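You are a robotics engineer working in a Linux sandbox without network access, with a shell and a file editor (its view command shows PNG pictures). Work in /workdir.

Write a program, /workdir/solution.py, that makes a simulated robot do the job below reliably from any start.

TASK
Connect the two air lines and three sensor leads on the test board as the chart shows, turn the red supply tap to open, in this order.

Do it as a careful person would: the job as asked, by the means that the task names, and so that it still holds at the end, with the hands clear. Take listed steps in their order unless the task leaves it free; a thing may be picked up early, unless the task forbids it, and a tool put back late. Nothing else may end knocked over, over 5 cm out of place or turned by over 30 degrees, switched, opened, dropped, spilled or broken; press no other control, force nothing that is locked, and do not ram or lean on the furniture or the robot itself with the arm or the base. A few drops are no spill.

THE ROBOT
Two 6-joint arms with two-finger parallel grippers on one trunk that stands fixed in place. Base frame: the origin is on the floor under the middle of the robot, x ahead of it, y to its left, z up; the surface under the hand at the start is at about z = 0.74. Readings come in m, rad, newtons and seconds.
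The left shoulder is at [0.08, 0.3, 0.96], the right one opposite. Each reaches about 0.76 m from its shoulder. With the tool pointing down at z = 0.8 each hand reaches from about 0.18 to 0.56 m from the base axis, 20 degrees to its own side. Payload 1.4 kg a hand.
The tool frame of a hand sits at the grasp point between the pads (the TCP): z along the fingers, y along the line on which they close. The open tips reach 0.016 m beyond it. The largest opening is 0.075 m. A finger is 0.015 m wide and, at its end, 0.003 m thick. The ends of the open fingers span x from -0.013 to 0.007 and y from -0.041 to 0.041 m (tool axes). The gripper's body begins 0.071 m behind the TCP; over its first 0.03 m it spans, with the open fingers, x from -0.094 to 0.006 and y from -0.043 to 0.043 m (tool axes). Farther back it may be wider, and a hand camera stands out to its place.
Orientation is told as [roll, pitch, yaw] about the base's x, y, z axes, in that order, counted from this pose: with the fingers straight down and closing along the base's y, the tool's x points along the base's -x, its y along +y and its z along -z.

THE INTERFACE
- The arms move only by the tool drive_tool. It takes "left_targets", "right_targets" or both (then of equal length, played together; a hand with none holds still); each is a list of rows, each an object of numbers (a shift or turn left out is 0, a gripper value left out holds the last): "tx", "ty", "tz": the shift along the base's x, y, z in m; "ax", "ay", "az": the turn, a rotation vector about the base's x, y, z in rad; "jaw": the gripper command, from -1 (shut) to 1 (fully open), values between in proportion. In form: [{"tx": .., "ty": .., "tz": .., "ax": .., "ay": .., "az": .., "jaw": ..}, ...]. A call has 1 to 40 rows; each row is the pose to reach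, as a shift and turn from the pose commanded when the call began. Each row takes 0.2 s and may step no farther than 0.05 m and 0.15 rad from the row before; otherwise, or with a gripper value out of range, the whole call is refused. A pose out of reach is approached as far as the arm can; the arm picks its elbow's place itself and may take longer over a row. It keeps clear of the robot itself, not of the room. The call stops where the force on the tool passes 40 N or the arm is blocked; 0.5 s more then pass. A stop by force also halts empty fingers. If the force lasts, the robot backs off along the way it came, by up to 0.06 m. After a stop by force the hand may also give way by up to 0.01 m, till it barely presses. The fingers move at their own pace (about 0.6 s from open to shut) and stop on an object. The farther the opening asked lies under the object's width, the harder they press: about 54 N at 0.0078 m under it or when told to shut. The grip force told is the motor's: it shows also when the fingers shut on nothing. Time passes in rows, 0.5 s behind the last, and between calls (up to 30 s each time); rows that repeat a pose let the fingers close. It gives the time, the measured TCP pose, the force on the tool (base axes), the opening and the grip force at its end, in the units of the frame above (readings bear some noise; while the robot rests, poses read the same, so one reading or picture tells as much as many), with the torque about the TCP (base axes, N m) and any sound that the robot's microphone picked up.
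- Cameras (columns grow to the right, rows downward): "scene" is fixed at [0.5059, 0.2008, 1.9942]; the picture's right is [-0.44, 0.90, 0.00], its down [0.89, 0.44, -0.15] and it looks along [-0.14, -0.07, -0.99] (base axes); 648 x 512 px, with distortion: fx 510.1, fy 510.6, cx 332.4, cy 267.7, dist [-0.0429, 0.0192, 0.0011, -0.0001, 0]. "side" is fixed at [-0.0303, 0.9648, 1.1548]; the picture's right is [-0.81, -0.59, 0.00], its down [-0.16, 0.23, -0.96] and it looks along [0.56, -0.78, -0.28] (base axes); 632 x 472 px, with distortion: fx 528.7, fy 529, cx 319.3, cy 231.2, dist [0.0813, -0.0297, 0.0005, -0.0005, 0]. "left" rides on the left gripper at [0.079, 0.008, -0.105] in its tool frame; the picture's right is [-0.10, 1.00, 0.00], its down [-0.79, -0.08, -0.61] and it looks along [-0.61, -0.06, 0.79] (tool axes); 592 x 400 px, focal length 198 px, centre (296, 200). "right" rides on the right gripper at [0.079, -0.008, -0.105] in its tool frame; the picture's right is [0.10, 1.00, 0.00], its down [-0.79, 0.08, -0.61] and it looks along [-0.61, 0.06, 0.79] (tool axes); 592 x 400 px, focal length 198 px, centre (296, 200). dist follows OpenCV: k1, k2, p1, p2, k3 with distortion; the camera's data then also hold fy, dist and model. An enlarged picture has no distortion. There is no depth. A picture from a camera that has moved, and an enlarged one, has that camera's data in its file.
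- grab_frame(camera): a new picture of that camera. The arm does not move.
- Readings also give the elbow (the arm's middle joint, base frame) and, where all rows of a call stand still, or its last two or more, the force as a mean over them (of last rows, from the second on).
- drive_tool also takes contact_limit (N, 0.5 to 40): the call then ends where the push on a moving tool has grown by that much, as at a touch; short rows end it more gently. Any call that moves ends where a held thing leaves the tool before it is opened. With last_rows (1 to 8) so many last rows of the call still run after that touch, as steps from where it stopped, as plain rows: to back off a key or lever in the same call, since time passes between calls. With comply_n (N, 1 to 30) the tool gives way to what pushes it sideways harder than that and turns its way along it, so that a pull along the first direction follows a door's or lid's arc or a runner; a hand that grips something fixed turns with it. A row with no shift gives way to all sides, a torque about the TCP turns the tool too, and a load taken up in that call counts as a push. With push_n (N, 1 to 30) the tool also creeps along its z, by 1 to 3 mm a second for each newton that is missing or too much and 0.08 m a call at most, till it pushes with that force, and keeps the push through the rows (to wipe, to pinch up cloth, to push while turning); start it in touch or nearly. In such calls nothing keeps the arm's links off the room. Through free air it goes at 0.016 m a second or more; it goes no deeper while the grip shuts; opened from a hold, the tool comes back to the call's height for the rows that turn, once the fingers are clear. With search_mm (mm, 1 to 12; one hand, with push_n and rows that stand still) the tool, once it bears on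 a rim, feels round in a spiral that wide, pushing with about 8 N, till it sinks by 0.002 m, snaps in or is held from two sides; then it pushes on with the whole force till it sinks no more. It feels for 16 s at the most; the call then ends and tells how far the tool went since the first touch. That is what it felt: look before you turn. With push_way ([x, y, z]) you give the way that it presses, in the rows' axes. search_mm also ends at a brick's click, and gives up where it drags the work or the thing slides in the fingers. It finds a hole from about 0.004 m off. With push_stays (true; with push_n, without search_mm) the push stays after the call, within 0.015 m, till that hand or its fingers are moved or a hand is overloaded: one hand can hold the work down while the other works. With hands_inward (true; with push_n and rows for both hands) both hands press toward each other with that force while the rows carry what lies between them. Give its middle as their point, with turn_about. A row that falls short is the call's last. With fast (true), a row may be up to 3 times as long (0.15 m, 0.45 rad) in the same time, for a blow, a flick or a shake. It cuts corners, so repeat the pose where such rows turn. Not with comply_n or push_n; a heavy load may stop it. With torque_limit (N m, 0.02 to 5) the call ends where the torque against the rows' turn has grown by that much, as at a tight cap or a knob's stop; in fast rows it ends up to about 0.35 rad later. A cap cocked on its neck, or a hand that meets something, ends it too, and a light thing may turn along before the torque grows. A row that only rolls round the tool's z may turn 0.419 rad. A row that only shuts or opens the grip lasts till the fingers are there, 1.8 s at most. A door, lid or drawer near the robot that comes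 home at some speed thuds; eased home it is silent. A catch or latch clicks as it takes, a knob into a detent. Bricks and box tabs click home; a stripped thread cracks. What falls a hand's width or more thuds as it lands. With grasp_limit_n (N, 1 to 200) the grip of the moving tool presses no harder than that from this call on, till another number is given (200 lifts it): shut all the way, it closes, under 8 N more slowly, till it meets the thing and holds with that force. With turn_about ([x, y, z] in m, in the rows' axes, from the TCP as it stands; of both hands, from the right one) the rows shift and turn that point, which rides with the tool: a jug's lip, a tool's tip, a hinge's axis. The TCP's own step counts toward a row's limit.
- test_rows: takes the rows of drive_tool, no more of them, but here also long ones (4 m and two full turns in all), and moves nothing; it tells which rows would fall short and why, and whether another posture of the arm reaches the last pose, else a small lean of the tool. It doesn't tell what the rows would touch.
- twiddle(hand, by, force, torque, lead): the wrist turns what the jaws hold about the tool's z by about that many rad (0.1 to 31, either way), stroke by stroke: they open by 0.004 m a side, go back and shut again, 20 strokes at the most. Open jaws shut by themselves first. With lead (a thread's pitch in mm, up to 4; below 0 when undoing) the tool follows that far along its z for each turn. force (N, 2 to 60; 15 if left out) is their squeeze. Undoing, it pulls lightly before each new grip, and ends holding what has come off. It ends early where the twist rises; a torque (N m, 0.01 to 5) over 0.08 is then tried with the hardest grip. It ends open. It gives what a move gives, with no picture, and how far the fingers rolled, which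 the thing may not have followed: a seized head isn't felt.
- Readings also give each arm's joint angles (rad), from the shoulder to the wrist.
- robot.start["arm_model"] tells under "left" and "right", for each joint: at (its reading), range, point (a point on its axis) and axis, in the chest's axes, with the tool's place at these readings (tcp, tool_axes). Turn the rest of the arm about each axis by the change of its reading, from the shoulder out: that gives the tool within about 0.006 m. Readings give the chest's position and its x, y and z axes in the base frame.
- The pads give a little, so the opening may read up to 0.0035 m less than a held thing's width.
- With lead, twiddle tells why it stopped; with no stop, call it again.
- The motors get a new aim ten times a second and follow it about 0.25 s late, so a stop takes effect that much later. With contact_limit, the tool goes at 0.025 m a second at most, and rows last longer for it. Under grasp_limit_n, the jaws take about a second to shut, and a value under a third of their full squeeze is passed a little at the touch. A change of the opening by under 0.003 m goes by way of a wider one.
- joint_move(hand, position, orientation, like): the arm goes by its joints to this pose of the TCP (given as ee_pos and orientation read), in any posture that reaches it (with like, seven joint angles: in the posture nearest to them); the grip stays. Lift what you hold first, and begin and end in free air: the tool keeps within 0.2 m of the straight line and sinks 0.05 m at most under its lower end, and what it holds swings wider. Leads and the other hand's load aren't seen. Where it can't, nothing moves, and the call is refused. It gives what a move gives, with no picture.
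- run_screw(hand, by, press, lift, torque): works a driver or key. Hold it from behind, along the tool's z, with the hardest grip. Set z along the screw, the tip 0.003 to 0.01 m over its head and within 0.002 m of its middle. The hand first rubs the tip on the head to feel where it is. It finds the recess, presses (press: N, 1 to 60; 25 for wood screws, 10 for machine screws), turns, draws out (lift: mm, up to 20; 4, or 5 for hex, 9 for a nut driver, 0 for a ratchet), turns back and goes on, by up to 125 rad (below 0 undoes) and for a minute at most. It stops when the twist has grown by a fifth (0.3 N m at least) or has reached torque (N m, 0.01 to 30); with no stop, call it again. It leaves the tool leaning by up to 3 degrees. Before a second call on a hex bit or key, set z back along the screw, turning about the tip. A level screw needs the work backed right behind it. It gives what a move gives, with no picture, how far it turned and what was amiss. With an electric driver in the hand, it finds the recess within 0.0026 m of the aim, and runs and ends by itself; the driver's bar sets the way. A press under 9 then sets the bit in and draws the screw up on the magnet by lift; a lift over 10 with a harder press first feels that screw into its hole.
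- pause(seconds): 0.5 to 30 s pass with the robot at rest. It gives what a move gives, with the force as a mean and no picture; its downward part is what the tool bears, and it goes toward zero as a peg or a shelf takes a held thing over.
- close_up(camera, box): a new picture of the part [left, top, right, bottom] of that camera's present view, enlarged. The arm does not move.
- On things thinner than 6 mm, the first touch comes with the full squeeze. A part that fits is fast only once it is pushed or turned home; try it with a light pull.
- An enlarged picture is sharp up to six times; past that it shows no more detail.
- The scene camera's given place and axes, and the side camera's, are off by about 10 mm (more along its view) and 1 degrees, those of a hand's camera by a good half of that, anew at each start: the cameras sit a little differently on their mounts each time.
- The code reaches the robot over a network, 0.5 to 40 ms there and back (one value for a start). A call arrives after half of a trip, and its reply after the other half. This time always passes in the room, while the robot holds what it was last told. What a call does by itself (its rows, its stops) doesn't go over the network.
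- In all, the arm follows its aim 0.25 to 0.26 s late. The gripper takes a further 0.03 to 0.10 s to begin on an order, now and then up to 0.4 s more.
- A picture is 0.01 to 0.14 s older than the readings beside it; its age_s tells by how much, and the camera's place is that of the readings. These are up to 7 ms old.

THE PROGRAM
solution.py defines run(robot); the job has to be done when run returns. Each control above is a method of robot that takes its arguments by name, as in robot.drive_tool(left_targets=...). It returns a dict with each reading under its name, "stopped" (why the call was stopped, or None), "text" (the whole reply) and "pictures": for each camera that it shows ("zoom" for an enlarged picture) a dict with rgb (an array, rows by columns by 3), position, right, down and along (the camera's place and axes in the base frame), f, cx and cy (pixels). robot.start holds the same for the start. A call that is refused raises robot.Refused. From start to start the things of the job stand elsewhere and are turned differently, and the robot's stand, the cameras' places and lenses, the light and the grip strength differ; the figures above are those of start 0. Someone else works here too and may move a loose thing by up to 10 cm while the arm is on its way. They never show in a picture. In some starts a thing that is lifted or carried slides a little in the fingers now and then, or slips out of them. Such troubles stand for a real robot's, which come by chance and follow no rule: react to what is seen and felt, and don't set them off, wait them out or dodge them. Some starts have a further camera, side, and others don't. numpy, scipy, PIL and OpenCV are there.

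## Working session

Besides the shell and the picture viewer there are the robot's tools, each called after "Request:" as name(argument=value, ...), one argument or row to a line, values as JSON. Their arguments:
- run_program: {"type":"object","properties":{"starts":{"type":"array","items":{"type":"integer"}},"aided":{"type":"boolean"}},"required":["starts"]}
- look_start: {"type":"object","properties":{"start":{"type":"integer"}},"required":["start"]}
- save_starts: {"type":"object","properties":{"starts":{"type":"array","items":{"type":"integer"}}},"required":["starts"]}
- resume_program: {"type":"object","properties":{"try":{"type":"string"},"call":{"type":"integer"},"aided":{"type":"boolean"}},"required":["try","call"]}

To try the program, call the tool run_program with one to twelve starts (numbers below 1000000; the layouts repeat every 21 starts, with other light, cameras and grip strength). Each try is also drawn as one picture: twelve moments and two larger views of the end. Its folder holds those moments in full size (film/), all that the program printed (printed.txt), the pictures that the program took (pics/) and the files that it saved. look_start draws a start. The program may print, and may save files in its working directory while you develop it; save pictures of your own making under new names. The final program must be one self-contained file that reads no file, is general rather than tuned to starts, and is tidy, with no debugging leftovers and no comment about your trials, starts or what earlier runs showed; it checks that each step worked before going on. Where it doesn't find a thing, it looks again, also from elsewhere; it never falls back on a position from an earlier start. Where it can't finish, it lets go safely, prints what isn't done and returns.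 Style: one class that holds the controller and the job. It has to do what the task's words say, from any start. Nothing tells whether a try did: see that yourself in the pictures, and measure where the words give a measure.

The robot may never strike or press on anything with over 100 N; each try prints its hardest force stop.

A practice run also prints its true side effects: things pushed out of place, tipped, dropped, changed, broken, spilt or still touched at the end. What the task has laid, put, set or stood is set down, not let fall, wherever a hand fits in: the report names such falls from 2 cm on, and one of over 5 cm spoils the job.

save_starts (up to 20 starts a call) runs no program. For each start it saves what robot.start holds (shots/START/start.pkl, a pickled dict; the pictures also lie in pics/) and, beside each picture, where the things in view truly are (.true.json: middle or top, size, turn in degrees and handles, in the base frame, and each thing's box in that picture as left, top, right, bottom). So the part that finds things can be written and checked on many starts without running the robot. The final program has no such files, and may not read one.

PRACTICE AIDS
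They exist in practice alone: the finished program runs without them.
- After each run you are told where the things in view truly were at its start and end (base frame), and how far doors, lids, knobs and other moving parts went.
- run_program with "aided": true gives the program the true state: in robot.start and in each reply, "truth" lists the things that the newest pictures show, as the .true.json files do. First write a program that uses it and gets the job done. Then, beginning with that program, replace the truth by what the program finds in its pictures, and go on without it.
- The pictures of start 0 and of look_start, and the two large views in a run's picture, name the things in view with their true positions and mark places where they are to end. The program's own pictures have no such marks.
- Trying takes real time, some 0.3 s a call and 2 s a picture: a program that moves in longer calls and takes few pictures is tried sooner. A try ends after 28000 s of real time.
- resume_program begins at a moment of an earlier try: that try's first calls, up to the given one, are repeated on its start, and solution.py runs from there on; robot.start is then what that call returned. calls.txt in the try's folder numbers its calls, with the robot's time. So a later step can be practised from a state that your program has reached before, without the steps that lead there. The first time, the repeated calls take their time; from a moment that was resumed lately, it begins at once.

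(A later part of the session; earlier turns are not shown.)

```bash
cd /workdir && cat src/b_vis.py
```

```text
# ---------------------------------------------------------------------------------- pictures

def make_view(picture, white=None):
    """A picture with its camera, balanced so that the table is neutral."""
    rgb = picture["rgb"].astype(np.float32)
    if white is None:
        pixels = rgb[::4, ::4].reshape(-1, 3)
        top, low = pixels.max(1), pixels.min(1)
        pale = pixels[(top > 90) & (top < 250) & (low > 0.72 * top)]
        white = np.median(pale / pale.mean(1, keepdims=True), 0) if len(pale) > 200 else np.ones(3)
    axes = Rotation.from_matrix(np.array([picture["right"], picture["down"], picture["along"]])).as_matrix()
    rgb = np.minimum(rgb / np.float32(white), np.float32(255 / max(white)))
    return SimpleNamespace(rgb=rgb, white=white, axes=axes, eye=np.array(picture["position"]),
                           f=picture["f"], centre=np.array([picture["cx"], picture["cy"]]) - 0.5,
                           hidden=np.zeros(rgb.shape[:2], np.uint8), masks={})


def project(view, points):
    local = (points - view.eye) @ view.axes.T
    return view.f * local[..., :2] / np.maximum(local[..., 2:], 5 * MM) + view.centre


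def depth_of(view, points):
    return (points - view.eye) @ view.axes[2]


def ray(view, pixels):
    """Direction through a pixel, scaled to a depth of one."""
    flat = (np.asarray(pixels, float) - view.centre) / view.f
    return np.concatenate([flat, np.ones_like(flat[..., :1])], -1) @ view.axes


def on_level(view, pixels, z):
    rays = ray(view, pixels)
    return view.eye + rays * (z - view.eye[2]) / np.minimum(rays[..., 2:], -1e-3)


def sample(image, pixels):
    grid = pixels.reshape(len(pixels), -1, 2).astype(np.float32)
    values = cv2.remap(image, grid, None, cv2.INTER_LINEAR, borderMode=cv2.BORDER_REPLICATE)
    return values.reshape(pixels.shape[:-1] + image.shape[2:])


def in_sight(view, pixels, margin=3):
    height, width = view.hidden.shape
    inside = np.all((pixels > margin) & (pixels < np.array([width, height]) - 1 - margin), axis=-1)
    return inside & (sample(view.hidden, pixels) == 0)


def fill_hull(view, mask, points):
    hull = cv2.convexHull(np.clip(project(view, points), -5000, 5000).astype(np.int32))
    cv2.fillConvexPoly(mask, hull, 255)


def finger_hulls(width):
    """Corner sets of both fingers in the tool frame at this opening."""
    return [(np.vstack([part, part * [1, 0, 1]]) + width / 2 * Y) * [1, side, 1] for side in (1, -1) for part in FINGER]


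def hide_hand(view, position, axes, width):
    """Marks the pixels that the hand itself covers."""
    body = np.array([[x, y, z] for x in (-94, 10) for y in (-62, 62) for z in (-56, -110)]) * MM
    for hull in finger_hulls(width) + [body]:
        fill_hull(view, view.hidden, position + hull @ axes.T)
    size = 2 * int(view.f / 150) + 1
    view.hidden = cv2.dilate(view.hidden, np.ones((size, size), np.uint8))


def hide_plug(view, plug):
    """Marks the pixels that a plug covers."""
    shape, rear, axis = plug_shape(plug.colour), plug.rear, plug.axis
    side = unit(np.cross(Z, axis))
    ring = np.array([np.cos(a) * side + np.sin(a) * np.cross(axis, side) for a in np.arange(12) * 30 * DEG])
    for first, last, radius in ((0, shape.collar, 9 * MM), (shape.collar, shape.tip, 5 * MM), (-50 * MM, 0, 6 * MM)):
        fill_hull(view, view.hidden, np.vstack([rear + s * axis + radius * ring for s in (first, last)]))


def colour_mask(view, colour):
    """How surely each pixel has this colour, from 0 to 1."""
    if colour not in view.masks:
        smooth = cv2.GaussianBlur(view.rgb, (0, 0), 1.0 if colour == "grey" else 0.6)
        red, green, blue = np.moveaxis(np.log(smooth + 8), -1, 0)
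        cool, leafy = blue - red, green - (red + blue) / 2
        bright = smooth.max(-1)
        if colour == "grey":
            neutral = np.where((np.abs(cool) < 0.14) & (np.abs(leafy) < 0.08) & (bright > 70), cool, 0)
            step = max(int(view.f / 50), 1)
            ground = ndimage.percentile_filter(neutral[::step, ::step], 35, 15)
            cool = cool - cv2.resize(ground, cool.shape[::-1])
            mask = np.clip((cool - 0.025) / 0.03, 0, 1) * (cool < 0.3) * (np.abs(leafy) < 0.09) * (bright > 50)
        else:
            hue, spread, least = HUES[colour]
            aside = np.abs(wrap(np.arctan2(leafy, cool) - hue))
            mask = (np.clip((np.hypot(cool, leafy) / least - 0.8) / 0.4, 0, 1)
                    * np.clip((spread - aside) / (3 * DEG) + 0.5, 0, 1) * (bright > 35))
        view.masks[colour] = mask.astype(np.float32) * (view.hidden == 0)
    return view.masks[colour]


def silhouette(view, colour):
    """The picture with nothing in it but the shapes of this colour."""
    return colour_mask(view, colour)[..., None] * np.float32(60 * unit(np.array(OPPONENT[colour], float)))


def image_edges(view, edges):
    """Pixels of model edges (points, tangents, points on their strong side, colour mixes) and their normals."""
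    points, tangents, inner, _ = edges
    pixels = project(view, points)
    along = unit(project(view, points + tangents * 0.1 * MM) - pixels)
    normals = np.stack([-along[:, 1], along[:, 0]], 1)
    normals *= np.sign(np.sum(normals * (project(view, inner) - pixels), 1, keepdims=True) + 1e-9)
    return pixels, normals


def find_edges(image, pixels, normals, mixes, reach):
    """Distance along each normal to the steepest rise of that edge's colour mix, and how steep it is."""
    steps = np.arange(-reach - 3, reach + 3.01, 0.5)
    across = np.stack([-normals[:, 1], normals[:, 0]], 1)
    grid = (pixels[:, None, None] + normals[:, None, None] * steps[:, None, None]
            + across[:, None, None] * np.array([-1.2, 0, 1.2])[:, None])
    profile = np.einsum("nstc,nc->ns", sample(image, grid), mixes) / 3
    slope = ndimage.gaussian_filter1d(profile, 1.8, axis=1, order=1)[:, 5:-5] * 2
    steps = steps[5:-5]
    best = np.argmax((slope * np.exp(-0.5 * (steps / (1.2 * reach)) ** 2))[:, 1:-1], 1) + 1
    before, peak, after = (slope[np.arange(len(best)), best + k] for k in (-1, 0, 1))
    fine = np.clip(0.25 * (before - after) / np.minimum(before - 2 * peak + after, -1e-6), -0.5, 0.5)
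    return steps[best] + fine, peak * (peak >= np.maximum(before, after))


def fit_edges(view, image, model, spread, reaches, start=None):
    """Parameters, with a prior of zero and this spread, at which the model's edges lie on the picture's."""
    params = np.zeros(len(spread)) if start is None else np.array(start, float)
    for reach in reaches:
        edges = model(params)
        pixels, normals = image_edges(view, edges)
        seen = in_sight(view, pixels)
        offsets, steep = find_edges(image, pixels, normals, edges[3], reach)
        weights = seen * np.clip((steep - 1.5) / 6, 0, 1)
        slopes = np.stack([np.sum((project(view, model(params + 1e-5 * step)[0]) - pixels) * normals, 1) / 1e-5
                           for step in np.eye(len(spread))], 1)
        scale = max(0.25 * reach, 0.5)
        change = np.zeros(len(spread))
        for _ in range(6):
            robust = weights / (1 + ((offsets - slopes @ change) / scale) ** 2) ** 2 / (2 * scale) ** 2
            normal = slopes.T @ (slopes * robust[:, None]) + np.diag(spread ** -2.0)
            change = np.linalg.solve(normal, slopes.T @ (robust * offsets) - params / spread ** 2)
        params = params + change
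    left = offsets - slopes @ change
    good = (weights > 0.25) & (np.abs(left) < 1.2)
    return SimpleNamespace(params=params, count=int(good.sum()), share=good.sum() / max(seen.sum(), 1),
                           left=left, good=good,  #dbg
                           )


# ------------------------------------------------------------------------------------- board

def board_edges(eye, filled):
    """Points on the rings, holes, screws and block outlines that show from this place in the board's frame."""
    rows = []
    angles = np.arange(0.1, 2 * np.pi, np.pi / 8)
    for right, left, colour, sockets in BLOCKS:
        face = np.array(FACE_RGB[colour], float)
        circles = [(RING_RADII[0], -1, unit(RING_RGB - face)), (RING_RADII[1], 1, unit(RING_RGB - face))]
        if colour in HOLE_RADIUS:
            circles.append((HOLE_RADIUS[colour], 1, unit(face - HOLE_RGB)))
        for name, y in sockets.items():
            for radius, outward, mix in circles[:1] if name in filled else circles:
                for spoke in np.outer(np.cos(angles), Y) + np.outer(np.sin(angles), Z):
                    if name not in filled or spoke @ unit((eye - y * Y) * (0, 1, 1)) > -0.4:
                        rows.append((y * Y + radius * spoke, np.cross(X, spoke), outward * spoke, mix))
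        for y in np.arange(right + 5 * MM, left - 4 * MM, 5 * MM):
            rows.append((np.array([BLOCK_SETBACK, y, BLOCK_TOP]), Y, Z, unit(np.ones(3))))
            if colour != "steel":
                rows.append((np.array([BLOCK_SETBACK, y, BLOCK_FOOT]), Y, Z, unit(face - PLATE_RGB)))
        for y, inward in ((right, 1), (left, -1)) if colour != "steel" else ():
            for z in np.arange(BLOCK_FOOT + 4 * MM, 10 * MM, 4 * MM):
                if 0 < inward * (eye[1] - y) * (z - BLOCK_FOOT) < 11 * MM * (eye[2] - z):
                    rows.append((np.array([BLOCK_SETBACK, y, z]), Z, inward * Y, unit(face - PLATE_RGB)))
    for screw in SCREWS:
        if np.sign(screw[1]) * (screw[1] - eye[1]) * screw[0] < 10 * MM * (screw[0] - eye[0]):
            rows += [(screw + 5 * MM * spoke, np.cross(Z, spoke), spoke, unit(np.ones(3))) for spoke in map(heading, angles)]
    points, tangents, rising, mixes = (np.array(column) for column in zip(*rows))
    return points, tangents, points + rising * 0.5 * MM, mixes


def placed(edges, origin, axes):
    return origin + edges[0] @ axes.T, edges[1] @ axes.T, origin + edges[2] @ axes.T, edges[3]


def best_shift(view, edges, reach, step):
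    """The shift in the picture, within reach pixels, that lays the most model edges on matching slopes."""
    pixels, normals = image_edges(view, edges)
    key = ("slopes", step)
    if key not in view.masks:
        small = cv2.GaussianBlur(view.rgb, (0, 0), 0.6 * step)[::step, ::step]
        slopes = np.dstack([np.gradient(small, axis=1), np.gradient(small, axis=0)])
        view.masks[key] = slopes * (view.hidden[::step, ::step, None] == 0)
    size = int(reach / step) + 1
    padded = np.pad(view.masks[key], ((size, size), (size, size), (0, 0)))
    height, width = view.masks[key].shape[:2]
    votes = np.zeros((2 * size + 1,) * 2, np.float32)
    for (column, row), normal, mix in zip(np.round(pixels / step).astype(int), normals, edges[3]):
        if 0 <= column < width and 0 <= row < height:
            patch = padded[row:row + 2 * size + 1, column:column + 2 * size + 1]
            votes += np.tanh(patch @ np.outer(normal, mix).ravel().astype(np.float32) / 12)
    row, column = np.unravel_index(np.argmax(votes), votes.shape)
    return votes[row, column], (np.array([column, row]) - size) * step


def solid_patches(view, colour, level):
    """Middles of the broad patches of a colour, taken to lie at this height, the largest first."""
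    solid = cv2.morphologyEx((colour_mask(view, colour) > 0.5).astype(np.uint8), cv2.MORPH_CLOSE, np.ones((3, 3), np.uint8))
    solid = cv2.morphologyEx(solid, cv2.MORPH_OPEN, np.ones((11, 11), np.uint8))
    _, _, stats, middles = cv2.connectedComponentsWithStats(solid)
    points = [on_level(view, middles[k], level) for k in 1 + np.argsort(-stats[1:, cv2.CC_STAT_AREA])]
    return [point for point in points if length(point - view.eye) < 0.7]


def guess_board(view):
    """Rough poses of the board from its blue valve, turned toward the orange sensors or square on."""
    level = TABLE_Z + SOCKET_HEIGHT
    guesses = []
    for valve in solid_patches(view, "blue", level + 20 * MM)[:2]:
        sensors = [point for point in solid_patches(view, "orange", level + 20 * MM) if 0.2 < length(point - valve) < 0.45]
        yaws = [bearing(valve - sensors[0]) - np.pi / 2] if sensors else []
        for yaw in sorted(yaws + [0.0], key=lambda a: abs(a) < 8 * DEG and a != 0):
            guesses.append((np.r_[valve[:2], level] - 14 * MM * heading(yaw), turn(yaw * Z)))
    return guesses


def fit_board(view, origin, axes, near, doubt, filled):
    """Pose of the board, from a guess that is good to about doubt at the board's point near."""
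    edges = board_edges((view.eye - origin) @ axes, filled)
    pivot = origin + axes @ near
    depth = depth_of(view, pivot)
    per_mm = view.f / depth * MM

    def pose(params):
        turned = turn(params[3:]) @ axes
        return pivot + params[:3] - turned @ near, turned

    def model(params):
        return placed(edges, *pose(params))

    start = np.zeros(6)
    if doubt > 2 * MM:
        trials = [np.r_[(pivot - view.eye) * farther, 0, 0, 0] for farther in (-doubt / depth / 2, 0, doubt / depth / 2)]
        if doubt > 25 * MM:
            trials = [np.r_[t[:3], roll * view.axes[2] + yaw * view.axes[1]] for t in trials
                      for roll in (-3 * DEG, 0, 3 * DEG) for yaw in (-3 * DEG, 0, 3 * DEG)]
        found = [best_shift(view, model(t), doubt / MM * per_mm, max(1, round(per_mm))) for t in trials]
        best = int(np.argmax([votes for votes, _ in found]))
        start = trials[best]
        start[:3] += found[best][1] * depth_of(view, pivot + start[:3]) / view.f @ view.axes[:2]
    spread = np.array([20 * MM] * 3 + [(5 if doubt > 25 * MM else 2) * DEG] * 3)
    reaches = [max(2.0, mm * per_mm) for mm in (3, 2.5, 2, 1.5, 1, 0.7, 0.7)]
    fit = fit_edges(view, view.rgb, model, spread, reaches, start)
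    fit.origin, fit.axes = pose(fit.params)
    fit.edges = model(fit.params)  #dbg
    return fit


# ------------------------------------------------------------------------------------- plugs

def plug_edges(view, colour, rear, axis, behind):
    """Outline of a plug's coloured boot and barrel; behind tells from which end it is seen."""
    shape = plug_shape(colour)
    offset = view.eye - rear
    up = unit(offset - axis * (offset @ axis))
    side = np.cross(axis, up)
    rows = []
    for sign in (1, -1):
        flanks = [(s, PLUG_RADIUS) for s in np.linspace(2 * MM, shape.barrel - 2 * MM, 9)]
        flanks += [(-BOOT_LENGTH * (1 - k), np.interp(k, (0, 1), shape.boot)) for k in (0.1, 0.25, 0.4)]
        for s, radius in flanks:
            graze = sign * np.arccos(min(radius / (offset @ up), 1))
            rows.append((s, radius, graze, 0, 0, -1))
        rows += [(shape.barrel - 0.3 * MM, PLUG_RADIUS - 0.2 * MM, sign * a * DEG, 1, -1, 0) for a in (6, 18, 30, 42, 54, 66)]
        corners = (103, 112, 121, 130) if behind else (77, 68, 59, 50)
        rows += [(0.3 * MM, PLUG_RADIUS - 0.25 * MM, sign * a * DEG, 1, 1, -1) for a in corners]
    s, radius, angle, rim, forward, outward = (np.array(column)[:, None] for column in zip(*rows))
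    spokes = np.cos(angle) * up + np.sin(angle) * side
    points = rear + s * axis + radius * spokes
    tangents = np.where(rim > 0, np.cross(axis, spokes), axis)
    inner = points + (forward * axis + outward * spokes) * 0.5 * MM
    mix = unit(np.array(OPPONENT[colour], float)) * (5 if colour == "grey" else 1)
    return points, tangents, inner, np.tile(mix, (len(rows), 1))


def seen_from_behind(view, rear, axis):
    return (rear - view.eye) @ axis > 0


def other_leads(view, colour):
    """How surely each pixel shows a lead of another colour."""
    if (colour, "others") not in view.masks:
        view.masks[colour, "others"] = np.max([colour_mask(view, other) for other in CHART if other != colour], 0)
    return view.masks[colour, "others"]


def plug_likeness(view, colour, rears, axes):
    """Rough scores, from 0 to 1, for many poses of a plug at once; a lead may lie across it."""
    sights = unit(rears + 11 * MM * axes - view.eye)
    sides = unit(np.cross(axes, sights))
    onward = np.cross(sights, sides)
    slant = np.sum(axes * sights, 1, keepdims=True)
    barrel = axes * plug_shape(colour).barrel
    frames = np.stack([sides * MM, onward * MM, barrel, onward * np.abs(slant) * PLUG_RADIUS, onward * slant * PLUG_RADIUS], 1)
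    mask = colour_mask(view, colour)
    maybe = np.maximum(mask, 0.7 * other_leads(view, colour))

    def share(image, marks):
        """Mean at mirrored marks: sideways, onward, along the barrel, and by the bulge of its two ends."""
        marks = np.vstack([marks, np.multiply(marks, (-1, 1, 1, 1, 1))])
        return sample(image, project(view, rears[:, None] + marks @ frames)).mean(1)

    inside = [(5.5, 0, 0.1, 0, 0), (5.5, 0, 0.5, 0, 0), (5.5, -1, 1, 0, 0.4), (2.5, -2.5, 1, 0, 0.9)]
    body = share(maybe, inside) ** 2 * np.minimum(share(mask, inside) / 0.6, 1)
    tail = share(maybe, [(1, -3, 0, -1, 0), (0, -9, 0, -1, 0)])
    flanks = share(mask, [(9.7, 0, along, 0, 0) for along in (0.05, 0.5, 0.95)])
    shoulders = share(mask, [(6.8, -3, 0, -0.6, 0), (7.5, -7, 0, -1, 0)])
    nose = share(mask, [(1.5, 2.5, 1, 0, 1), (4, 3, 1, 0.4, 0.4)])
    return body * (0.3 + 0.7 * tail) * (1 - 0.9 * flanks) * (1 - 0.7 * shoulders) * (1 - 0.8 * nose)


def plug_score(view, colour, rear, axis):
    """How well the outline in the picture bears out a plug here, from 0 to 1."""
    shape = plug_shape(colour)
    edges = plug_edges(view, colour, rear, axis, seen_from_behind(view, rear, axis))
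    pixels, normals = image_edges(view, edges)
    step = normals * max(1.3, 1.4 * MM * view.f / depth_of(view, rear))
    mask = colour_mask(view, colour)
    inside = sample(mask, pixels + step)
    seen = in_sight(view, pixels - step, 1) * (1 - sample(other_leads(view, colour), pixels + step) * (1 - inside))
    agree = inside * (1 - sample(mask, pixels - step))
    up = unit(np.cross(np.cross(axis, view.eye - rear), axis))
    spine = np.array([rear + s * axis + r * up for s, r in
                      ((-8 * MM, 0), (-16 * MM, 0), (shape.barrel + 5 * MM, PLUG_RADIUS), (shape.barrel + 9 * MM, PLUG_RADIUS))])
    tail, collar = sample(mask, project(view, spine)).reshape(2, 2).mean(1)
    if shape is AIR_PLUG:
        collar = 1 - sample(colour_mask(view, "brass"), project(view, spine[2:])).mean()
    return agree @ seen / max(seen.sum(), 0.6 * len(seen)) * (0.6 + 0.2 * tail + 0.2 * (1 - collar))


def fit_plug(view, colour, rear, axis, spread, start=None, reach=3.0, image=None):
    """Refines a plug's pose; spread is along the line of sight, sideways and upward of it, then of yaw and pitch."""
    sight = unit(rear + 11 * MM * axis - view.eye)
    shifts = np.array([sight, unit(np.cross(view.axes[1], sight)), unit(np.cross(sight, np.cross(sight, view.axes[1])))])
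    side = unit(np.cross(Z, axis))
    tilts = np.array([side, np.cross(axis, side)])
    behind = seen_from_behind(view, rear, axis)

    def pose(params):
        turned = unit(axis + params[3:] @ tilts)
        return rear + 11 * MM * (axis - turned) + params[:3] @ shifts, turned

    per_mm = view.f / depth_of(view, rear) * MM
    reaches = [max(2.0, mm * per_mm) for mm in np.geomspace(reach, 0.6, 7)]
    fit = fit_edges(view, view.rgb if image is None else image, lambda params: plug_edges(view, colour, *pose(params), behind),
                    np.array(spread), reaches, start)
    fit.rear, fit.axis = pose(fit.params)
    fit.score = plug_score(view, colour, fit.rear, fit.axis) * min(0.45 + fit.share, 1)
    fit.colour = colour
    return fit


def plug_spots(view, colour, level):
    """Rough poses of plugs that lie at about this height, the likeliest first."""
    height = view.eye[2] - level
    per_mm = view.f * MM * -view.axes[2, 2] / height
    stride = max(int(2 * per_mm), 1)
    dense = cv2.blur(colour_mask(view, colour), (2 * int(5 * per_mm) + 1,) * 2)
    pixels = np.argwhere(dense[::stride, ::stride] > 0.3)[:, ::-1] * stride
    offsets = on_level(view, pixels, level) - view.eye
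    offsets = offsets[np.linalg.norm(offsets, axis=1) < 0.55]
    if len(offsets) == 0:
        return []
    offsets = np.vstack([offsets[::len(offsets) // 900 + 1] * scale for scale in (0.86, 1.0, 1.12)])
    axes = np.tile([heading(angle) for angle in np.arange(24) * 15 * DEG], (len(offsets), 1))
    offsets = np.repeat(offsets, 24, 0)
    rears, sights = view.eye + offsets - 11 * MM * axes, unit(offsets)
    scores = np.concatenate([plug_likeness(view, colour, rears[k:k + 20000], axes[k:k + 20000]) for k in range(0, len(axes), 20000)])
    scores *= 1 - 0.3 * np.abs(offsets[:, 2] / height + 1)
    spots = []
    while scores.max() > 0.3 and len(spots) < 14:
        best = np.argmax(scores)
        spots.append((rears[best], axes[best]))
        scores[(np.linalg.norm(np.cross(sights, offsets[best]), axis=1) < 7 * MM) & (axes @ axes[best] > 0.6)] = 0
    return spots


def fit_held(view, colour, rear, axis):
    """Pose of the plug between the fingers, which may have slid or tilted."""
    spread = (0.4 * MM, 1 * MM, 4 * MM, 1.5 * DEG, 8 * DEG)
    fits = [fit_plug(view, colour, rear, axis, spread, (0, 0, slide, 0, 0)) for slide in (0, -3 * MM, 3 * MM)]
    return max(fits, key=lambda fit: fit.count)


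def off_sight(view, point, other):
    """How far another point lies from the line of sight to this one."""
    return length(np.cross(unit(point - view.eye), other - view.eye))


def refine_plug(view, colour, rear, axis, floor, doubt):
    """Fits a plug that is about here, first to its silhouette; its axis cannot lie lower than floor."""
    spread = np.array([doubt, 15 * MM, 15 * MM, 15 * DEG, 6 * DEG])
    for _ in range(2):
        rough = fit_plug(view, colour, rear, axis, spread, None, 3.0, silhouette(view, colour))
        plug = max(rough, fit_plug(view, colour, rear, axis, spread, rough.params, 1.5), key=lambda fit: fit.score + 0.1 * (fit is not rough))
        if middle_of(plug)[2] > floor - 5 * MM:
            break
        axis = heading(bearing(plug.axis))
        rear = on_level(view, project(view, middle_of(plug)), floor) - 11 * MM * axis
        spread[0] = 1.5 * MM
    return plug


def find_plugs(view, colour, floor, known=None):
    """All plugs of this colour that lie on the table or at the height of a known one, the clearest first."""
    guesses = plug_spots(view, colour, known.rear[2]) + [(known.rear, known.axis)] if known else plug_spots(view, colour, floor)
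    kept = []
    for plug in sorted((refine_plug(view, colour, *guess, floor, 10 * MM) for guess in guesses), key=lambda fit: -fit.score):
        if plug.score > 0.5 and all(off_sight(view, middle_of(plug), middle_of(other)) > 11 * MM for other in kept):
            kept.append(plug)
    return kept


def clutter(view, thing, radius, opening):
    """The share of the table that leads cover where the fingers come down, left and right of a round thing."""
    side = unit(np.cross(Z, thing.axis))
    spots = np.array([[middle_of(thing) + along * thing.axis + sign * aside * side + (2.5 * MM - radius) * Z
                       for along in np.arange(-10, 11, 2.5) * MM for aside in np.linspace(radius + 3 * MM, opening / 2 + 4 * MM, 5)]
                      for sign in (1, -1)])
    return sample(np.maximum(colour_mask(view, thing.colour), other_leads(view, thing.colour)), project(view, spots)).mean(1)


# ------------------------------------------------------------------------------------- leads

def trace_lead(view, colour, start, angle, levels):
    """Points, a step apart and at these heights, that follow a lead from near a start for as far as it shows."""
    own = cv2.GaussianBlur(colour_mask(view, colour), (0, 0), 1.2 * MM * view.f / depth_of(view, start))
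    worth = np.maximum(2.2 * own - 1, 0.9 * other_leads(view, colour) - 1)
    asides, angles = (grid.ravel() for grid in np.meshgrid(np.arange(-8, 9, 2) * MM, angle + np.arange(-2, 3) * 10 * DEG))
    paths = (start + np.outer(asides, heading(angle + 90 * DEG)))[:, None]
    scores, best, best_score = -np.abs(asides) / (8 * MM), paths[0], 0
    for level in levels:
        parents, bends = (grid.ravel() for grid in np.meshgrid(np.arange(len(paths)), np.arange(-2, 3)))
        angles = angles[parents] + bends * 10 * DEG
        ends = paths[parents, -1] + LEAD_STEP * np.stack([np.cos(angles), np.sin(angles), 0 * angles], 1)
        ends[:, 2] = level
        pixels = project(view, ends)
        scores = scores[parents] - 0.07 * bends ** 2 + np.where(in_sight(view, pixels), sample(worth, pixels), -0.4).ravel()
        order = np.argsort(-scores)
        cells = np.round(np.c_[ends[order, :2] / (1.5 * MM), angles[order] / (10 * DEG)])
        kept = order[np.sort(np.unique(cells, axis=0, return_index=True)[1])[:300]]
        paths, angles, scores = np.concatenate([paths[parents[kept]], ends[kept, None]], 1), angles[kept], scores[kept]
        if scores[0] > best_score:
            best, best_score = paths[0], scores[0]
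        elif scores[0] < best_score - 7:
            break
    return best


def centre_lead(view, part):
    """Moves a short stretch onto the lead that shows next to it; its score tells how well it then lies on it."""
    shifts, angles = (grid.ravel() for grid in np.meshgrid(np.arange(-12, 13) * MM, bearing(part.axis) + np.arange(-6, 7) * 5 * DEG))
    axes = np.array([heading(angle) for angle in angles])
    middles = middle_of(part) + np.outer(shifts, unit(np.cross(Z, part.axis)))
    own = cv2.GaussianBlur(colour_mask(view, part.colour), (0, 0), 1.2 * MM * view.f / depth_of(view, part.rear))
    scores = sample(own, project(view, middles[:, None] + axes[:, None] * np.arange(-12, 13, 3)[:, None] * MM)).mean(1)
    best = np.argmax(scores - 0.01 * np.abs(shifts) / MM)
    part.rear, part.axis, part.score = middles[best] - 11 * MM * axes[best], axes[best], scores[best]


def covered(view, colour, other):
    """The area over which another lead breaks the line of this one, and so lies on top of it."""
    per_mm = view.f * MM / (view.eye[2] - TABLE_Z)
    own = (colour_mask(view, colour) > 0.4).astype(np.uint8)
    joined = cv2.morphologyEx(own, cv2.MORPH_CLOSE, cv2.getStructuringElement(cv2.MORPH_ELLIPSE, (2 * int(12 * per_mm) + 1,) * 2))
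    return np.sum((joined > own) & (colour_mask(view, other) > 0.6)) / per_mm ** 2


# --------------------------------------------------------------------------------------- tap

def tap_edges(view, middle, axes, outline):
    """Points on the outline of the tap's rounded bar; an edge of the outline is (its axis, a corner)."""
    rows = []
    for along, corner in outline:
        for share in np.linspace(-0.85, 0.85, 9 if along == 1 else 4):
            core = middle + axes @ (np.where(np.arange(3) == along, share, corner) * (TAP_HALF_SIZE - TAP_ROUNDING))
            outward = unit(np.cross(axes[:, along], core - view.eye))
            outward *= np.sign(outward @ (core - middle))
            rows.append((core + TAP_ROUNDING * outward, axes[:, along], core, unit(np.array(OPPONENT["red"], float))))
    return tuple(np.array(column) for column in zip(*rows))


def fit_tap(view, middle, angle):
    """Middle and angle of the tap's red bar, from a guess of them."""
    red = [point for point in solid_patches(view, "red", middle[2]) if length(point - middle) < 35 * MM]
    middle, axes = red[0] if red else middle, turn(angle * Z)
    corners = [(along, np.insert(signs, along, 0)) for along in range(3) for signs in ((1, 1), (1, -1), (-1, 1), (-1, -1))]
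    spread = np.array([10 * MM, 10 * MM, 8 * MM, 2 * DEG, 2 * DEG, 20 * DEG])
    per_mm = view.f / depth_of(view, middle) * MM
    for image, reach in ((silhouette(view, "red"), 8), (silhouette(view, "red"), 3), (view.rgb, 1.2)):
        eye = (view.eye - middle) @ axes
        outline = [(along, corner) for along, corner in corners if np.sum(corner * eye > TAP_HALF_SIZE - TAP_ROUNDING) == 1]
        fit = fit_edges(view, image, lambda params: tap_edges(view, middle + params[:3], turn(params[3:]) @ axes, outline),
                        spread, [max(2.0, mm * per_mm) for mm in np.geomspace(reach, 0.7, 6)])
        middle, axes = middle + fit.params[:3], turn(fit.params[3:]) @ axes
    fit.middle, fit.angle = middle, bearing(axes[:, 0])
    fit.edges = tap_edges(view, middle, axes, outline); fit.axes = axes  #dbg
    return fit


def find_fingertips(view, expected):
    """Pixels of the dark fingertips, each the highest point of its finger near where it is expected."""
    per_mm = view.f / 135
    bright = cv2.GaussianBlur(view.rgb, (0, 0), 0.7).max(-1)
    tips = []
    for column, row in np.round(expected).astype(int):
        wide, high = int(18 * per_mm), int(16 * per_mm)
        left, top = max(column - wide, 0), max(row - high, 0)
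        window = bright[top:row + high + int(8 * per_mm), left:column + wide]
        dark, pale = np.percentile(window, 3), np.median(window[:high])
        if pale < 1.6 * dark + 10:
            return None
        labels, _ = ndimage.label(window < dark + 0.45 * (pale - dark))
        finger = labels == np.argmax(np.bincount(labels[-1], minlength=2)[1:]) + 1
        rows, columns = np.nonzero(finger)
        if len(rows) == 0:
            return None
        end = rows <= rows.min() + 1.2 * per_mm
        if rows.min() == 0 or np.ptp(columns[end]) > 5 * per_mm:
            return None
        tips.append([left + columns[end].mean(), top + rows.min() - 0.5])
    return np.array(tips)
```

```bash
cd /workdir && cat src/c_kin.py src/d_ctl.py
```

```text
# -------------------------------------------------------------------------------------- arms

def make_arm(start, name):
    """An arm's chain in the base frame, as its motors have it and as it truly is, with what is learnt while it works."""
    model = start["arm_model"][name]
    chest, chest_axes = np.array(start["chest position"]), np.array(start["chest axes"]).T
    limits = np.array(model["range"])[JOINTS].T + [[JOINT_MARGIN], [-JOINT_MARGIN]]
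    limits[0, 2] = STRAIGHT_ELBOW
    motors = SimpleNamespace(
        at=np.array(model["at"])[JOINTS], limits=limits, spindles=unit(np.array(model["axis"])[JOINTS]) @ chest_axes.T,
        points=chest + np.array(model["point"])[JOINTS] @ chest_axes.T, tcp=chest + chest_axes @ model["tcp"],
        tool=chest_axes @ Rotation.from_matrix(np.array(model["tool_axes"]).T).as_matrix())
    return SimpleNamespace(**vars(motors), motors=motors, name=name, side=1 if name == "left" else -1,
                           aim=None, aim_doubt=np.full(6, LOST_AIM ** 2), slack=SLACK.copy(),
                           camera=None, white=None, sightings=[], board=None, held=None)


def correct_arm(arm):
    """Finds the joints' true zeros, the tool's true attitude and the board's pose from all sightings of the board."""
    def adopt(errors):
        arm.at, arm.tool = arm.motors.at - errors[:6], arm.motors.tool @ turn(errors[6:9])
        arm.tcp = arm.motors.tcp + (arm.motors.tool - arm.tool) @ FINGER_TIP
        arm.board = first + errors[9:12], turn((yaw + errors[12]) * Z)

    def misfit(scaled):
        adopt(scaled * DOUBTS)
        (origin, axes), rows = arm.board, [scaled]
        for joints, near, point, seen_axes in arm.sightings:
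            position, hand, _ = forward(arm, joints)
            error = np.r_[(position + hand @ point - origin - axes @ near) / (1.5 * MM), turn_vector(hand @ seen_axes @ axes.T) / (0.4 * DEG)]
            rows.append(error / (1 + error @ error / 12) ** 0.25)
        return np.concatenate(rows)

    first, yaw = np.r_[arm.board[0][:2], TABLE_Z + SOCKET_HEIGHT], bearing(arm.board[1][:, 0])
    fit = least_squares(misfit, np.zeros(len(DOUBTS)), max_nfev=25)
    adopt(fit.x * DOUBTS)
    dbg('corrected', len(arm.sightings), fit.x[:9] * DOUBTS[:9] / DEG, arm.board[0] / MM, bearing(arm.board[1][:, 0]) / DEG, np.sqrt(np.mean(fit.fun[13:].reshape(-1, 6) ** 2, 0)), quiet=len(arm.sightings) > 7)  #dbg


def forward(arm, joints):
    """Position and axes of the tool at these joint angles, and the Jacobian."""
    rotation, shift = np.eye(3), np.zeros(3)
    spindles, points = np.empty((2, 6, 3))
    for k, angle in enumerate(joints - arm.at):
        spindles[k], points[k] = rotation @ arm.spindles[k], rotation @ arm.points[k] + shift
        rotation = rotation @ turn(arm.spindles[k] * angle)
        shift = points[k] - rotation @ arm.points[k]
    position = rotation @ arm.tcp + shift
    return position, rotation @ arm.tool, np.vstack([np.cross(spindles, position - points).T, spindles.T])


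def solve(arm, position, axes, joints, limits=None):
    """Joint angles near the given ones for a pose of the tool, and by how much they miss it.

    Where the pose is out of reach, the attitude gives way sooner than the position.
    """
    low, high = arm.limits if limits is None else limits
    weights = np.array([1, 1, 1, 0.1, 0.1, 0.1])
    joints = np.clip(joints, low, high)
    for _ in range(40):
        reached, reached_axes, jacobian = forward(arm, joints)
        error = weights * np.r_[position - reached, turn_vector(axes @ reached_axes.T)]
        pull = jacobian.T @ (weights * error)
        free = ~(((joints <= low) & (pull < 0)) | ((joints >= high) & (pull > 0)))
        jacobian = weights[:, None] * jacobian * free
        step = np.linalg.solve(jacobian.T @ jacobian + (1e-6 + error @ error) * np.eye(6), jacobian.T @ error)
        joints = np.clip(joints + step, low, high)
        if np.abs(step).max() < 1e-4:
            break
    return joints, length(error)


def posture(arm, position, axes):
    """Joint angles for a pose of the tool with the elbow up, and by how much they miss it."""
    swivel = -arm.side * bearing(position - arm.points[0])
    roll = np.clip(swivel + arm.side * wrap(bearing(axes[:, 1]) - np.pi / 2), -2, 2)
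    return solve(arm, position, axes, np.array([swivel, 0.7, 1.7, 0.5, 1.57, roll]))


def spare_reach(arm, position, axes):
    """The least angle that any joint has left at this pose; negative where it is out of reach."""
    joints, miss = posture(arm, position, axes)
    return -miss if miss > 0.5 * MM else min(np.min(joints - arm.limits[0]), np.min(arm.limits[1] - joints))


def plan_path(arm, joints, poses, pace):
    """Joint angles, a row apart, that take the tool straight from pose to pose and ease it into the last."""
    path = [joints]
    for leg, pose in enumerate(poses, 1):
        start, end = path[-1], posture(arm, *pose)[0]
        here, goal = forward(arm, start)[0], forward(arm, end)[0]
        count = int(max(length(goal - here), np.abs(end - start).max() / 3.5) / pace) + 1
        shares = np.arange(1, count + 1) / count
        if leg == len(poses) and length(goal - here) > 4 * MM:
            shares = np.r_[shares[:-1], 1 - 0.4 / count, 1 - 0.12 / count, 1]
        for share in shares:
            between = start + share * (end - start)
            path.append(solve(arm, here + share * (goal - here), forward(arm, between)[1], between)[0])


def learn_aim(arm, goal, reached, run_up):
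    """Corrects the aim that the motors are taken to have, and each joint's slack, after a free move."""
    noise = np.sum((np.linalg.pinv(forward(arm, goal)[2])[:, :3] * 1.1 * MM) ** 2, 1) + 0.002 ** 2
    shortfall = goal - reached
    arm.aim_doubt += 0.0012 ** 2
    if np.any(shortfall ** 2 > 16 * (noise + arm.aim_doubt)):
        arm.aim_doubt[:] = LOST_AIM ** 2
    driven = np.abs(run_up) > 0.006
    gain = driven * arm.aim_doubt / (arm.aim_doubt + noise)
    change = gain * shortfall
    arm.aim = arm.aim - change / max(np.abs(change).max() / (2 * LOST_AIM), 1)
    arm.aim_doubt *= 1 - gain
    weight = driven * 0.0012 ** 2 / (0.0012 ** 2 + noise) * (1 - gain)
    arm.slack = np.clip(arm.slack + np.minimum(weight, 0.1) * np.sign(run_up) * shortfall, 0.4 * SLACK, 2 * SLACK)


def grip_pose(plug, pitch, roll, flip):
    """The tool's pose for gripping a plug's barrel from its rear or, flipped, from its nose."""
    axis = -plug.axis if flip else plug.axis
    yaw = bearing(axis)
    axes = attitude(pitch + np.arcsin(axis[2]), yaw, roll)
    corner = middle_of(plug) - 7 * MM * axis - 5.3 * MM * (turn(roll * heading(yaw)) @ Z)
    return corner - axes @ FINGER_TIP, axes


def hand_points(arm, opening):
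    """Points spread over the fingers, the gripper's body and the camera, in the tool frame."""
    body = np.array([[x, y, z] for x in (-94, -44, 6) for y in (-50, 0, 50) for z in (-71, -100)]) * MM
    camera = arm.camera.eye + np.array([[x, y, z] for x in (-12, 12) for y in (-12, 12) for z in (0, -24)]) * MM @ arm.camera.axes
    fingers = np.vstack([(2 * hull[:, None] + hull[None]).reshape(-1, 3) / 3 for hull in finger_hulls(opening)])
    return np.vstack([fingers, body, camera])


def board_clearance(board, points, filled=()):
    """The least distance of these points from the board and the plugs in these sockets; negative inside them."""
    boxes = np.array(list(BOARD_BOXES) + [box + SOCKETS[name] * Y for name in filled for box in SEAT_BOXES])
    local = ((points - board[0]) @ board[1])[:, None]
    outside = np.maximum(boxes[:, 0] - local, local - boxes[:, 1])
    return np.min(np.linalg.norm(np.maximum(outside, 0), axis=-1) + np.minimum(outside.max(-1), 0))


def table_level(arm):
    return arm.board[0][2] - SOCKET_HEIGHT


def plan_grip(arm, thing, filled, opening=PICK_OPENING):
    """The best way to grip a plug or a stretch of lead, or None. Only some grips let a plug go home directly."""
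    best = None
    hand = hand_points(arm, opening)
    for flip, pitch, roll in product((False, True), np.array([28, 24, 32, 36, 40, 14, 0, -14]) * DEG, np.array([0, 8, -8, 16, -16]) * DEG):
        direct = not flip and pitch > 20 * DEG
        if opening == PICK_OPENING:
            cost = abs(pitch - 28 * DEG) / DEG + 0.6 * abs(roll) / DEG + 40 * (not direct) + 40 * flip
        else:
            cost = 0.4 * abs(pitch - 10 * DEG) / DEG + 2 * abs(roll) / DEG + 5 * flip
        if best and cost > best.cost:
            continue
        position, axes = grip_pose(thing, pitch, roll, flip)
        points = position + hand @ axes.T
        clear = min(board_clearance(arm.board, np.vstack([points, points + 25 * MM * Z]), filled),
                    points[-8:, 2].min() - table_level(arm) - 5 * MM)
        if clear < 0:
            continue
        spare = min(spare_reach(arm, position + lift * Z, axes) for lift in (0, 30 * MM))
        cost += max(8 * MM - clear, 0) / MM * 4 + max(0.15 - spare, 0) * 60
        if spare > 0.01 and (best is None or cost < best.cost):
            best = SimpleNamespace(cost=cost, way=(pitch, roll, flip), direct=direct)
    return best


def holding_pose(held, rear, plug_axes):
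    """The tool's pose that puts the held plug's rear here, with its nose along the first of these axes."""
    side = unit(Y - held.axis * held.axis[1])
    axes = plug_axes @ np.array([held.axis, side, np.cross(held.axis, side)])
    return rear - axes @ held.rear, axes


def tap_pose(middle, angle):
    """The tool's pose for gripping across the tap's bar, leaning along it to gain reach."""
    axes = attitude(22 * DEG, angle - 90 * DEG)
    return middle - 7 * MM * (Z + heading(angle - 90 * DEG)) - axes @ FINGER_TIP, axes


class Setback(Exception):
    """A step did not work; the job may try it again."""


class BoardJob:
    """Moves the arms, looks through the hand cameras and does the job."""

    def __init__(self, robot):
        self.robot = robot
        self.now = robot.start
        self.sounds = ""
        self.seated = set()
        self.failures = []
        self.views = []
        self.arms = {name: make_arm(robot.start, name) for name in ("left", "right")}
        for arm in self.arms.values():
            arm.aim = self.joints(arm)
            position, axes = self.pose(arm)
            view = make_view(robot.start["pictures"][arm.name])
            arm.camera = SimpleNamespace(eye=axes.T @ (view.eye - position), axes=view.axes @ axes, f=view.f, centre=view.centre + 0.5)

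    # ------------------------------------------------------------------------------- moving

    def read_pose(self, arm):
        axes = Rotation.from_euler("xyz", self.now[f"{arm.name}_orientation"]).as_matrix() @ TOOL_DOWN
        return np.array(self.now[f"{arm.name}_ee_pos"]), axes

    def joints(self, arm):
        """The joint angles at which the motors' model has the tool where it is read."""
        read = np.array(self.now[f"{arm.name}_joint angles"])[JOINTS]
        return solve(arm.motors, *self.read_pose(arm), read, (read - 0.3, read + 0.3))[0]

    def pose(self, arm):
        """Where the tool truly is, as far as that has been learnt."""
        return forward(arm, self.joints(arm))[:2]

    def width(self, arm):
        return self.now[f"{arm.name}_width"]

    def drive(self, arm, aims, opening=None, **options):
        """Plays joint aims as rows of the tool; tells whether they all ran."""
        steps, last = [], arm.aim
        for aim in aims:
            (before, before_axes, _), (after, after_axes, _) = forward(arm, last), forward(arm, aim)
            count = int(max(length(after - before) / 0.044, length(turn_vector(after_axes @ before_axes.T)) / 0.135)) + 1
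            steps += [last + (aim - last) * (k + 1) / count for k in range(count)]
            last = aim
        for first in range(0, len(steps), 40):
            origin, origin_axes, _ = forward(arm.motors, arm.aim)
            rows = []
            for aim in steps[first:first + 40]:
                position, axes, _ = forward(arm.motors, aim)
                numbers = np.r_[position - origin, turn_vector(axes @ origin_axes.T)].tolist()
                rows.append(dict(zip(("tx", "ty", "tz", "ax", "ay", "az"), numbers)))
                if opening is not None:
                    rows[-1]["jaw"] = 2 * opening / FULL_OPENING - 1
            self.now = self.robot.drive_tool(**{f"{arm.name}_targets": rows}, **options)
            self.sounds += str(self.now.get("heard", ""))
            arm.aim = aim
            if self.now["stopped"]:
                arm.aim, arm.aim_doubt[:] = self.joints(arm), LOST_AIM ** 2
                return False
        return True

    def move(self, arm, *poses, opening=None, pace=25 * MM, free=True, **options):
        """Takes the tool through these poses, leading each moving joint by its slack; tells whether it got through."""
        path = plan_path(arm, self.joints(arm), poses, pace)
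        run_up = path - path[np.maximum(np.arange(len(path)) - 3, 0)]
        aims = list(path + arm.slack * np.clip(run_up / 0.002, -1, 1))
        done = self.drive(arm, aims[1:] + aims[-1:], opening, **options)
        if done and free:
            dbg('  short', (path[-1] - self.joints(arm)) / MM, 'miss', (self.pose(arm)[0] - poses[-1][0]) / MM) if np.abs(path[-1] - self.joints(arm)).max() > 0.02 or length(self.pose(arm)[0] - poses[-1][0]) > 8 * MM else 0  #dbg
            learn_aim(arm, path[-1], self.joints(arm), run_up[-1])
        return done

    def travel(self, arm, position, axes, opening=None):
        """Moves an empty hand to a pose by way of a height that clears the board."""
        here, here_axes = self.pose(arm)
        poses = [(position, axes)]
        if length((position - here)[:2]) > 40 * MM or length(turn_vector(axes @ here_axes.T)) > 25 * DEG:
            if here[2] < CLEAR_Z - 10 * MM:
                self.move(arm, (np.r_[here[:2], CLEAR_Z], here_axes), pace=30 * MM)
            poses.insert(0, (np.r_[position[:2], max(position[2], CLEAR_Z)], axes))
        if not self.move(arm, *poses, opening=opening, pace=35 * MM):
            raise Setback(f"the {arm.name} hand met something on its way")

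    def set_fingers(self, arm, opening):
        self.drive(arm, [arm.aim] * 4, opening)

    # ------------------------------------------------------------------------------ looking

    def look(self, arm, point=None, zoom=1.0):
        """A picture from the hand's camera, enlarged round a point."""
        position, axes = self.pose(arm)
        if point is None:
            reply, key = self.robot.grab_frame(camera=arm.name), arm.name
        else:
            local = arm.camera.axes @ (axes.T @ (point - position) - arm.camera.eye)
            half = arm.camera.centre / zoom
            middle = np.clip(arm.camera.centre + arm.camera.f * local[:2] / max(local[2], 20 * MM),
                             half, 2 * arm.camera.centre - half)
            box = np.round(np.r_[middle - half, middle + half]).astype(int).tolist()
            reply, key = self.robot.close_up(camera=arm.name, box=box), "zoom"
        self.sounds += str(reply.get("heard", ""))
        view = make_view(reply["pictures"][key], arm.white)
        view.eye, view.axes = position + axes @ arm.camera.eye, arm.camera.axes @ axes.T
        hide_hand(view, position, axes, self.width(arm))
        return view

    def look_down(self, arm, point):
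        """A wide picture of the table round a point, from as nearly above it as the arm reaches."""
        poses = []
        for pitch in np.array([0, 12, -12, 24, -24, 36]) * DEG:
            axes = attitude(pitch)
            sight = attitude(pitch + 11 * DEG)[:, 2]
            position = np.r_[point[:2], TABLE_Z] + 0.27 * sight / sight[2] - axes @ arm.camera.eye
            poses.append((np.r_[position[:2], max(position[2], 0.895)], axes))
        self.travel(arm, *max(poses, key=lambda pose: min(spare_reach(arm, *pose), 0.15)), 0.0)
        return self.look(arm, np.r_[point[:2], TABLE_Z], 1.4)

    def sight_fingers(self, arm):
        """How far the camera sits off its given place, judged by where it sees the fingertips."""
        position, axes = self.pose(arm)
        tips = position + (FINGER_TIP + np.outer((-1, 1), Y) * (self.width(arm) / 2 + 1.8 * MM)) @ axes.T
        view = self.look(arm, tips.mean(0), 3.0)
        seen = find_fingertips(view, project(view, tips))
        if seen is None:
            return None
        rays = unit(ray(view, seen))
        across = np.eye(3) - rays[:, :, None] * rays[:, None, :]
        eye = np.linalg.solve(across.sum(0), np.einsum("nij,nj->i", across, tips))
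        return axes.T @ (eye - view.eye), view.white

    def calibrate(self, arm):
        """Sets up a hand's camera over bare table; two openings must give the same result."""
        for x, y in ((0.33, 0.14), (0.3, 0.06), (0.3, 0.24), (0.36, 0.34)):
            self.travel(arm, np.array([x, arm.side * y, 0.85]), attitude(-10 * DEG), FULL_OPENING)
            found = [self.sight_fingers(arm)]
            self.set_fingers(arm, 50 * MM)
            found.append(self.sight_fingers(arm))
            dbg('calibrate', arm.name, [f and f[0] / MM for f in found])  #dbg
            if all(found) and length(found[0][0] - found[1][0]) < 3.5 * MM:
                arm.camera.eye += 0.7 * found[0][0] + 0.3 * found[1][0]
                arm.white = found[0][1]
                return
        raise Setback(f"the {arm.name} camera does not see its fingertips")

    def socket(self, arm, name):
        origin, axes = arm.board
        return origin + axes[:, 1] * SOCKETS[name]

    def seat(self, arm, name):
        """The plug that belongs in a socket, as it lies when it is home."""
        colour, axis = LEAD_OF[name], arm.board[1][:, 0]
        return SimpleNamespace(colour=colour, rear=self.socket(arm, name) - plug_shape(colour).home * axis, axis=axis)

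    def see_board(self, arm, view, board, near, doubt):
        """Updates where this arm has the board, from a guess; tells whether the picture bore it out."""
        fit = fit_board(view, *board, near, doubt, self.seated)
        good = fit.count >= 35 and fit.share > 0.5
        dbg('board', fit.count, fit.share, fit.params[:3] / MM, turn_vector(fit.axes) / DEG, view=view, edges=fit.edges, good=fit.good, quiet=good and doubt < 20 * MM and fit.share > 0.65, extra=(board, near, doubt, set(self.seated), fit.origin, fit.axes))  #dbg
        if good:
            arm.board = fit.origin, fit.axes
            joints, (position, axes) = self.joints(arm), self.pose(arm)
            if all(np.abs(joints - sighting[0]).max() > 0.1 for sighting in arm.sightings):
                arm.sightings.append((joints, near, (fit.origin + fit.axes @ near - position) @ axes, axes.T @ fit.axes))
        return good

    def find_board(self, arm):
        """Finds the board by its blue valve and orange sensors, then fits its face."""
        for x, y in ((0.42, 0.14), (0.38, 0.05), (0.4, 0.25), (0.45, -0.02)):
            self.travel(arm, np.array([x, y - 0.2 * (arm.side < 0), 0.9]), attitude(15 * DEG), 0.0)
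            view = self.look(arm)
            for origin, axes in guess_board(view):
                near = Y * np.clip((view.eye - origin) @ axes[:, 1], -0.25, 0.05)
                if self.see_board(arm, self.look(arm, origin + axes @ near, 2.0), (origin, axes), near, 30 * MM):
                    return
        raise Setback("the test board was not found")

    def study_board(self, arm):
        """Looks at the board in several postures, which shows where the arm truly is in each."""
        inner, outer = ("A", "OPEN") if arm.side > 0 else ("X3", "JAW")
        for name, outward, above, pitch, yaw in ((inner, 0, 45, 26, 0), (inner, -50, 50, 26, 35), (inner, 0, 115, -5, 0),
                                                 (outer, 50, 115, 5, 0), (outer, 90, 45, 26, -40), (outer, 30, 45, 34, 0)):
            correct_arm(arm)
            place = self.socket(arm, name) + np.array([-70, arm.side * outward, above]) * MM
            self.travel(arm, place, attitude(pitch * DEG, arm.side * yaw * DEG), 60 * MM)
            view = self.look(arm, self.socket(arm, name), 2.2)
            self.see_board(arm, view, arm.board, SOCKETS[name] * Y, (30 if len(arm.sightings) < 3 else 15) * MM)
        if len(arm.sightings) < 4:
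            arm.sightings, arm.board = [], None
            raise Setback("the test board does not show clearly")

    def see_socket(self, arm, name, doubt=8 * MM):
        """Fits the board round a socket and returns the picture."""
        view = self.look(arm, arm.board[0] + arm.board[1][:, 1] * np.clip(SOCKETS[name], -0.335, 0.1), 2.2)
        if arm.held:
            hide_plug(view, self.held_plug(arm))
        if not any(self.see_board(arm, view, arm.board, SOCKETS[name] * Y, reach) for reach in (doubt, 30 * MM)):
            raise Setback(f"socket {name} is not to be seen")
        return view
```

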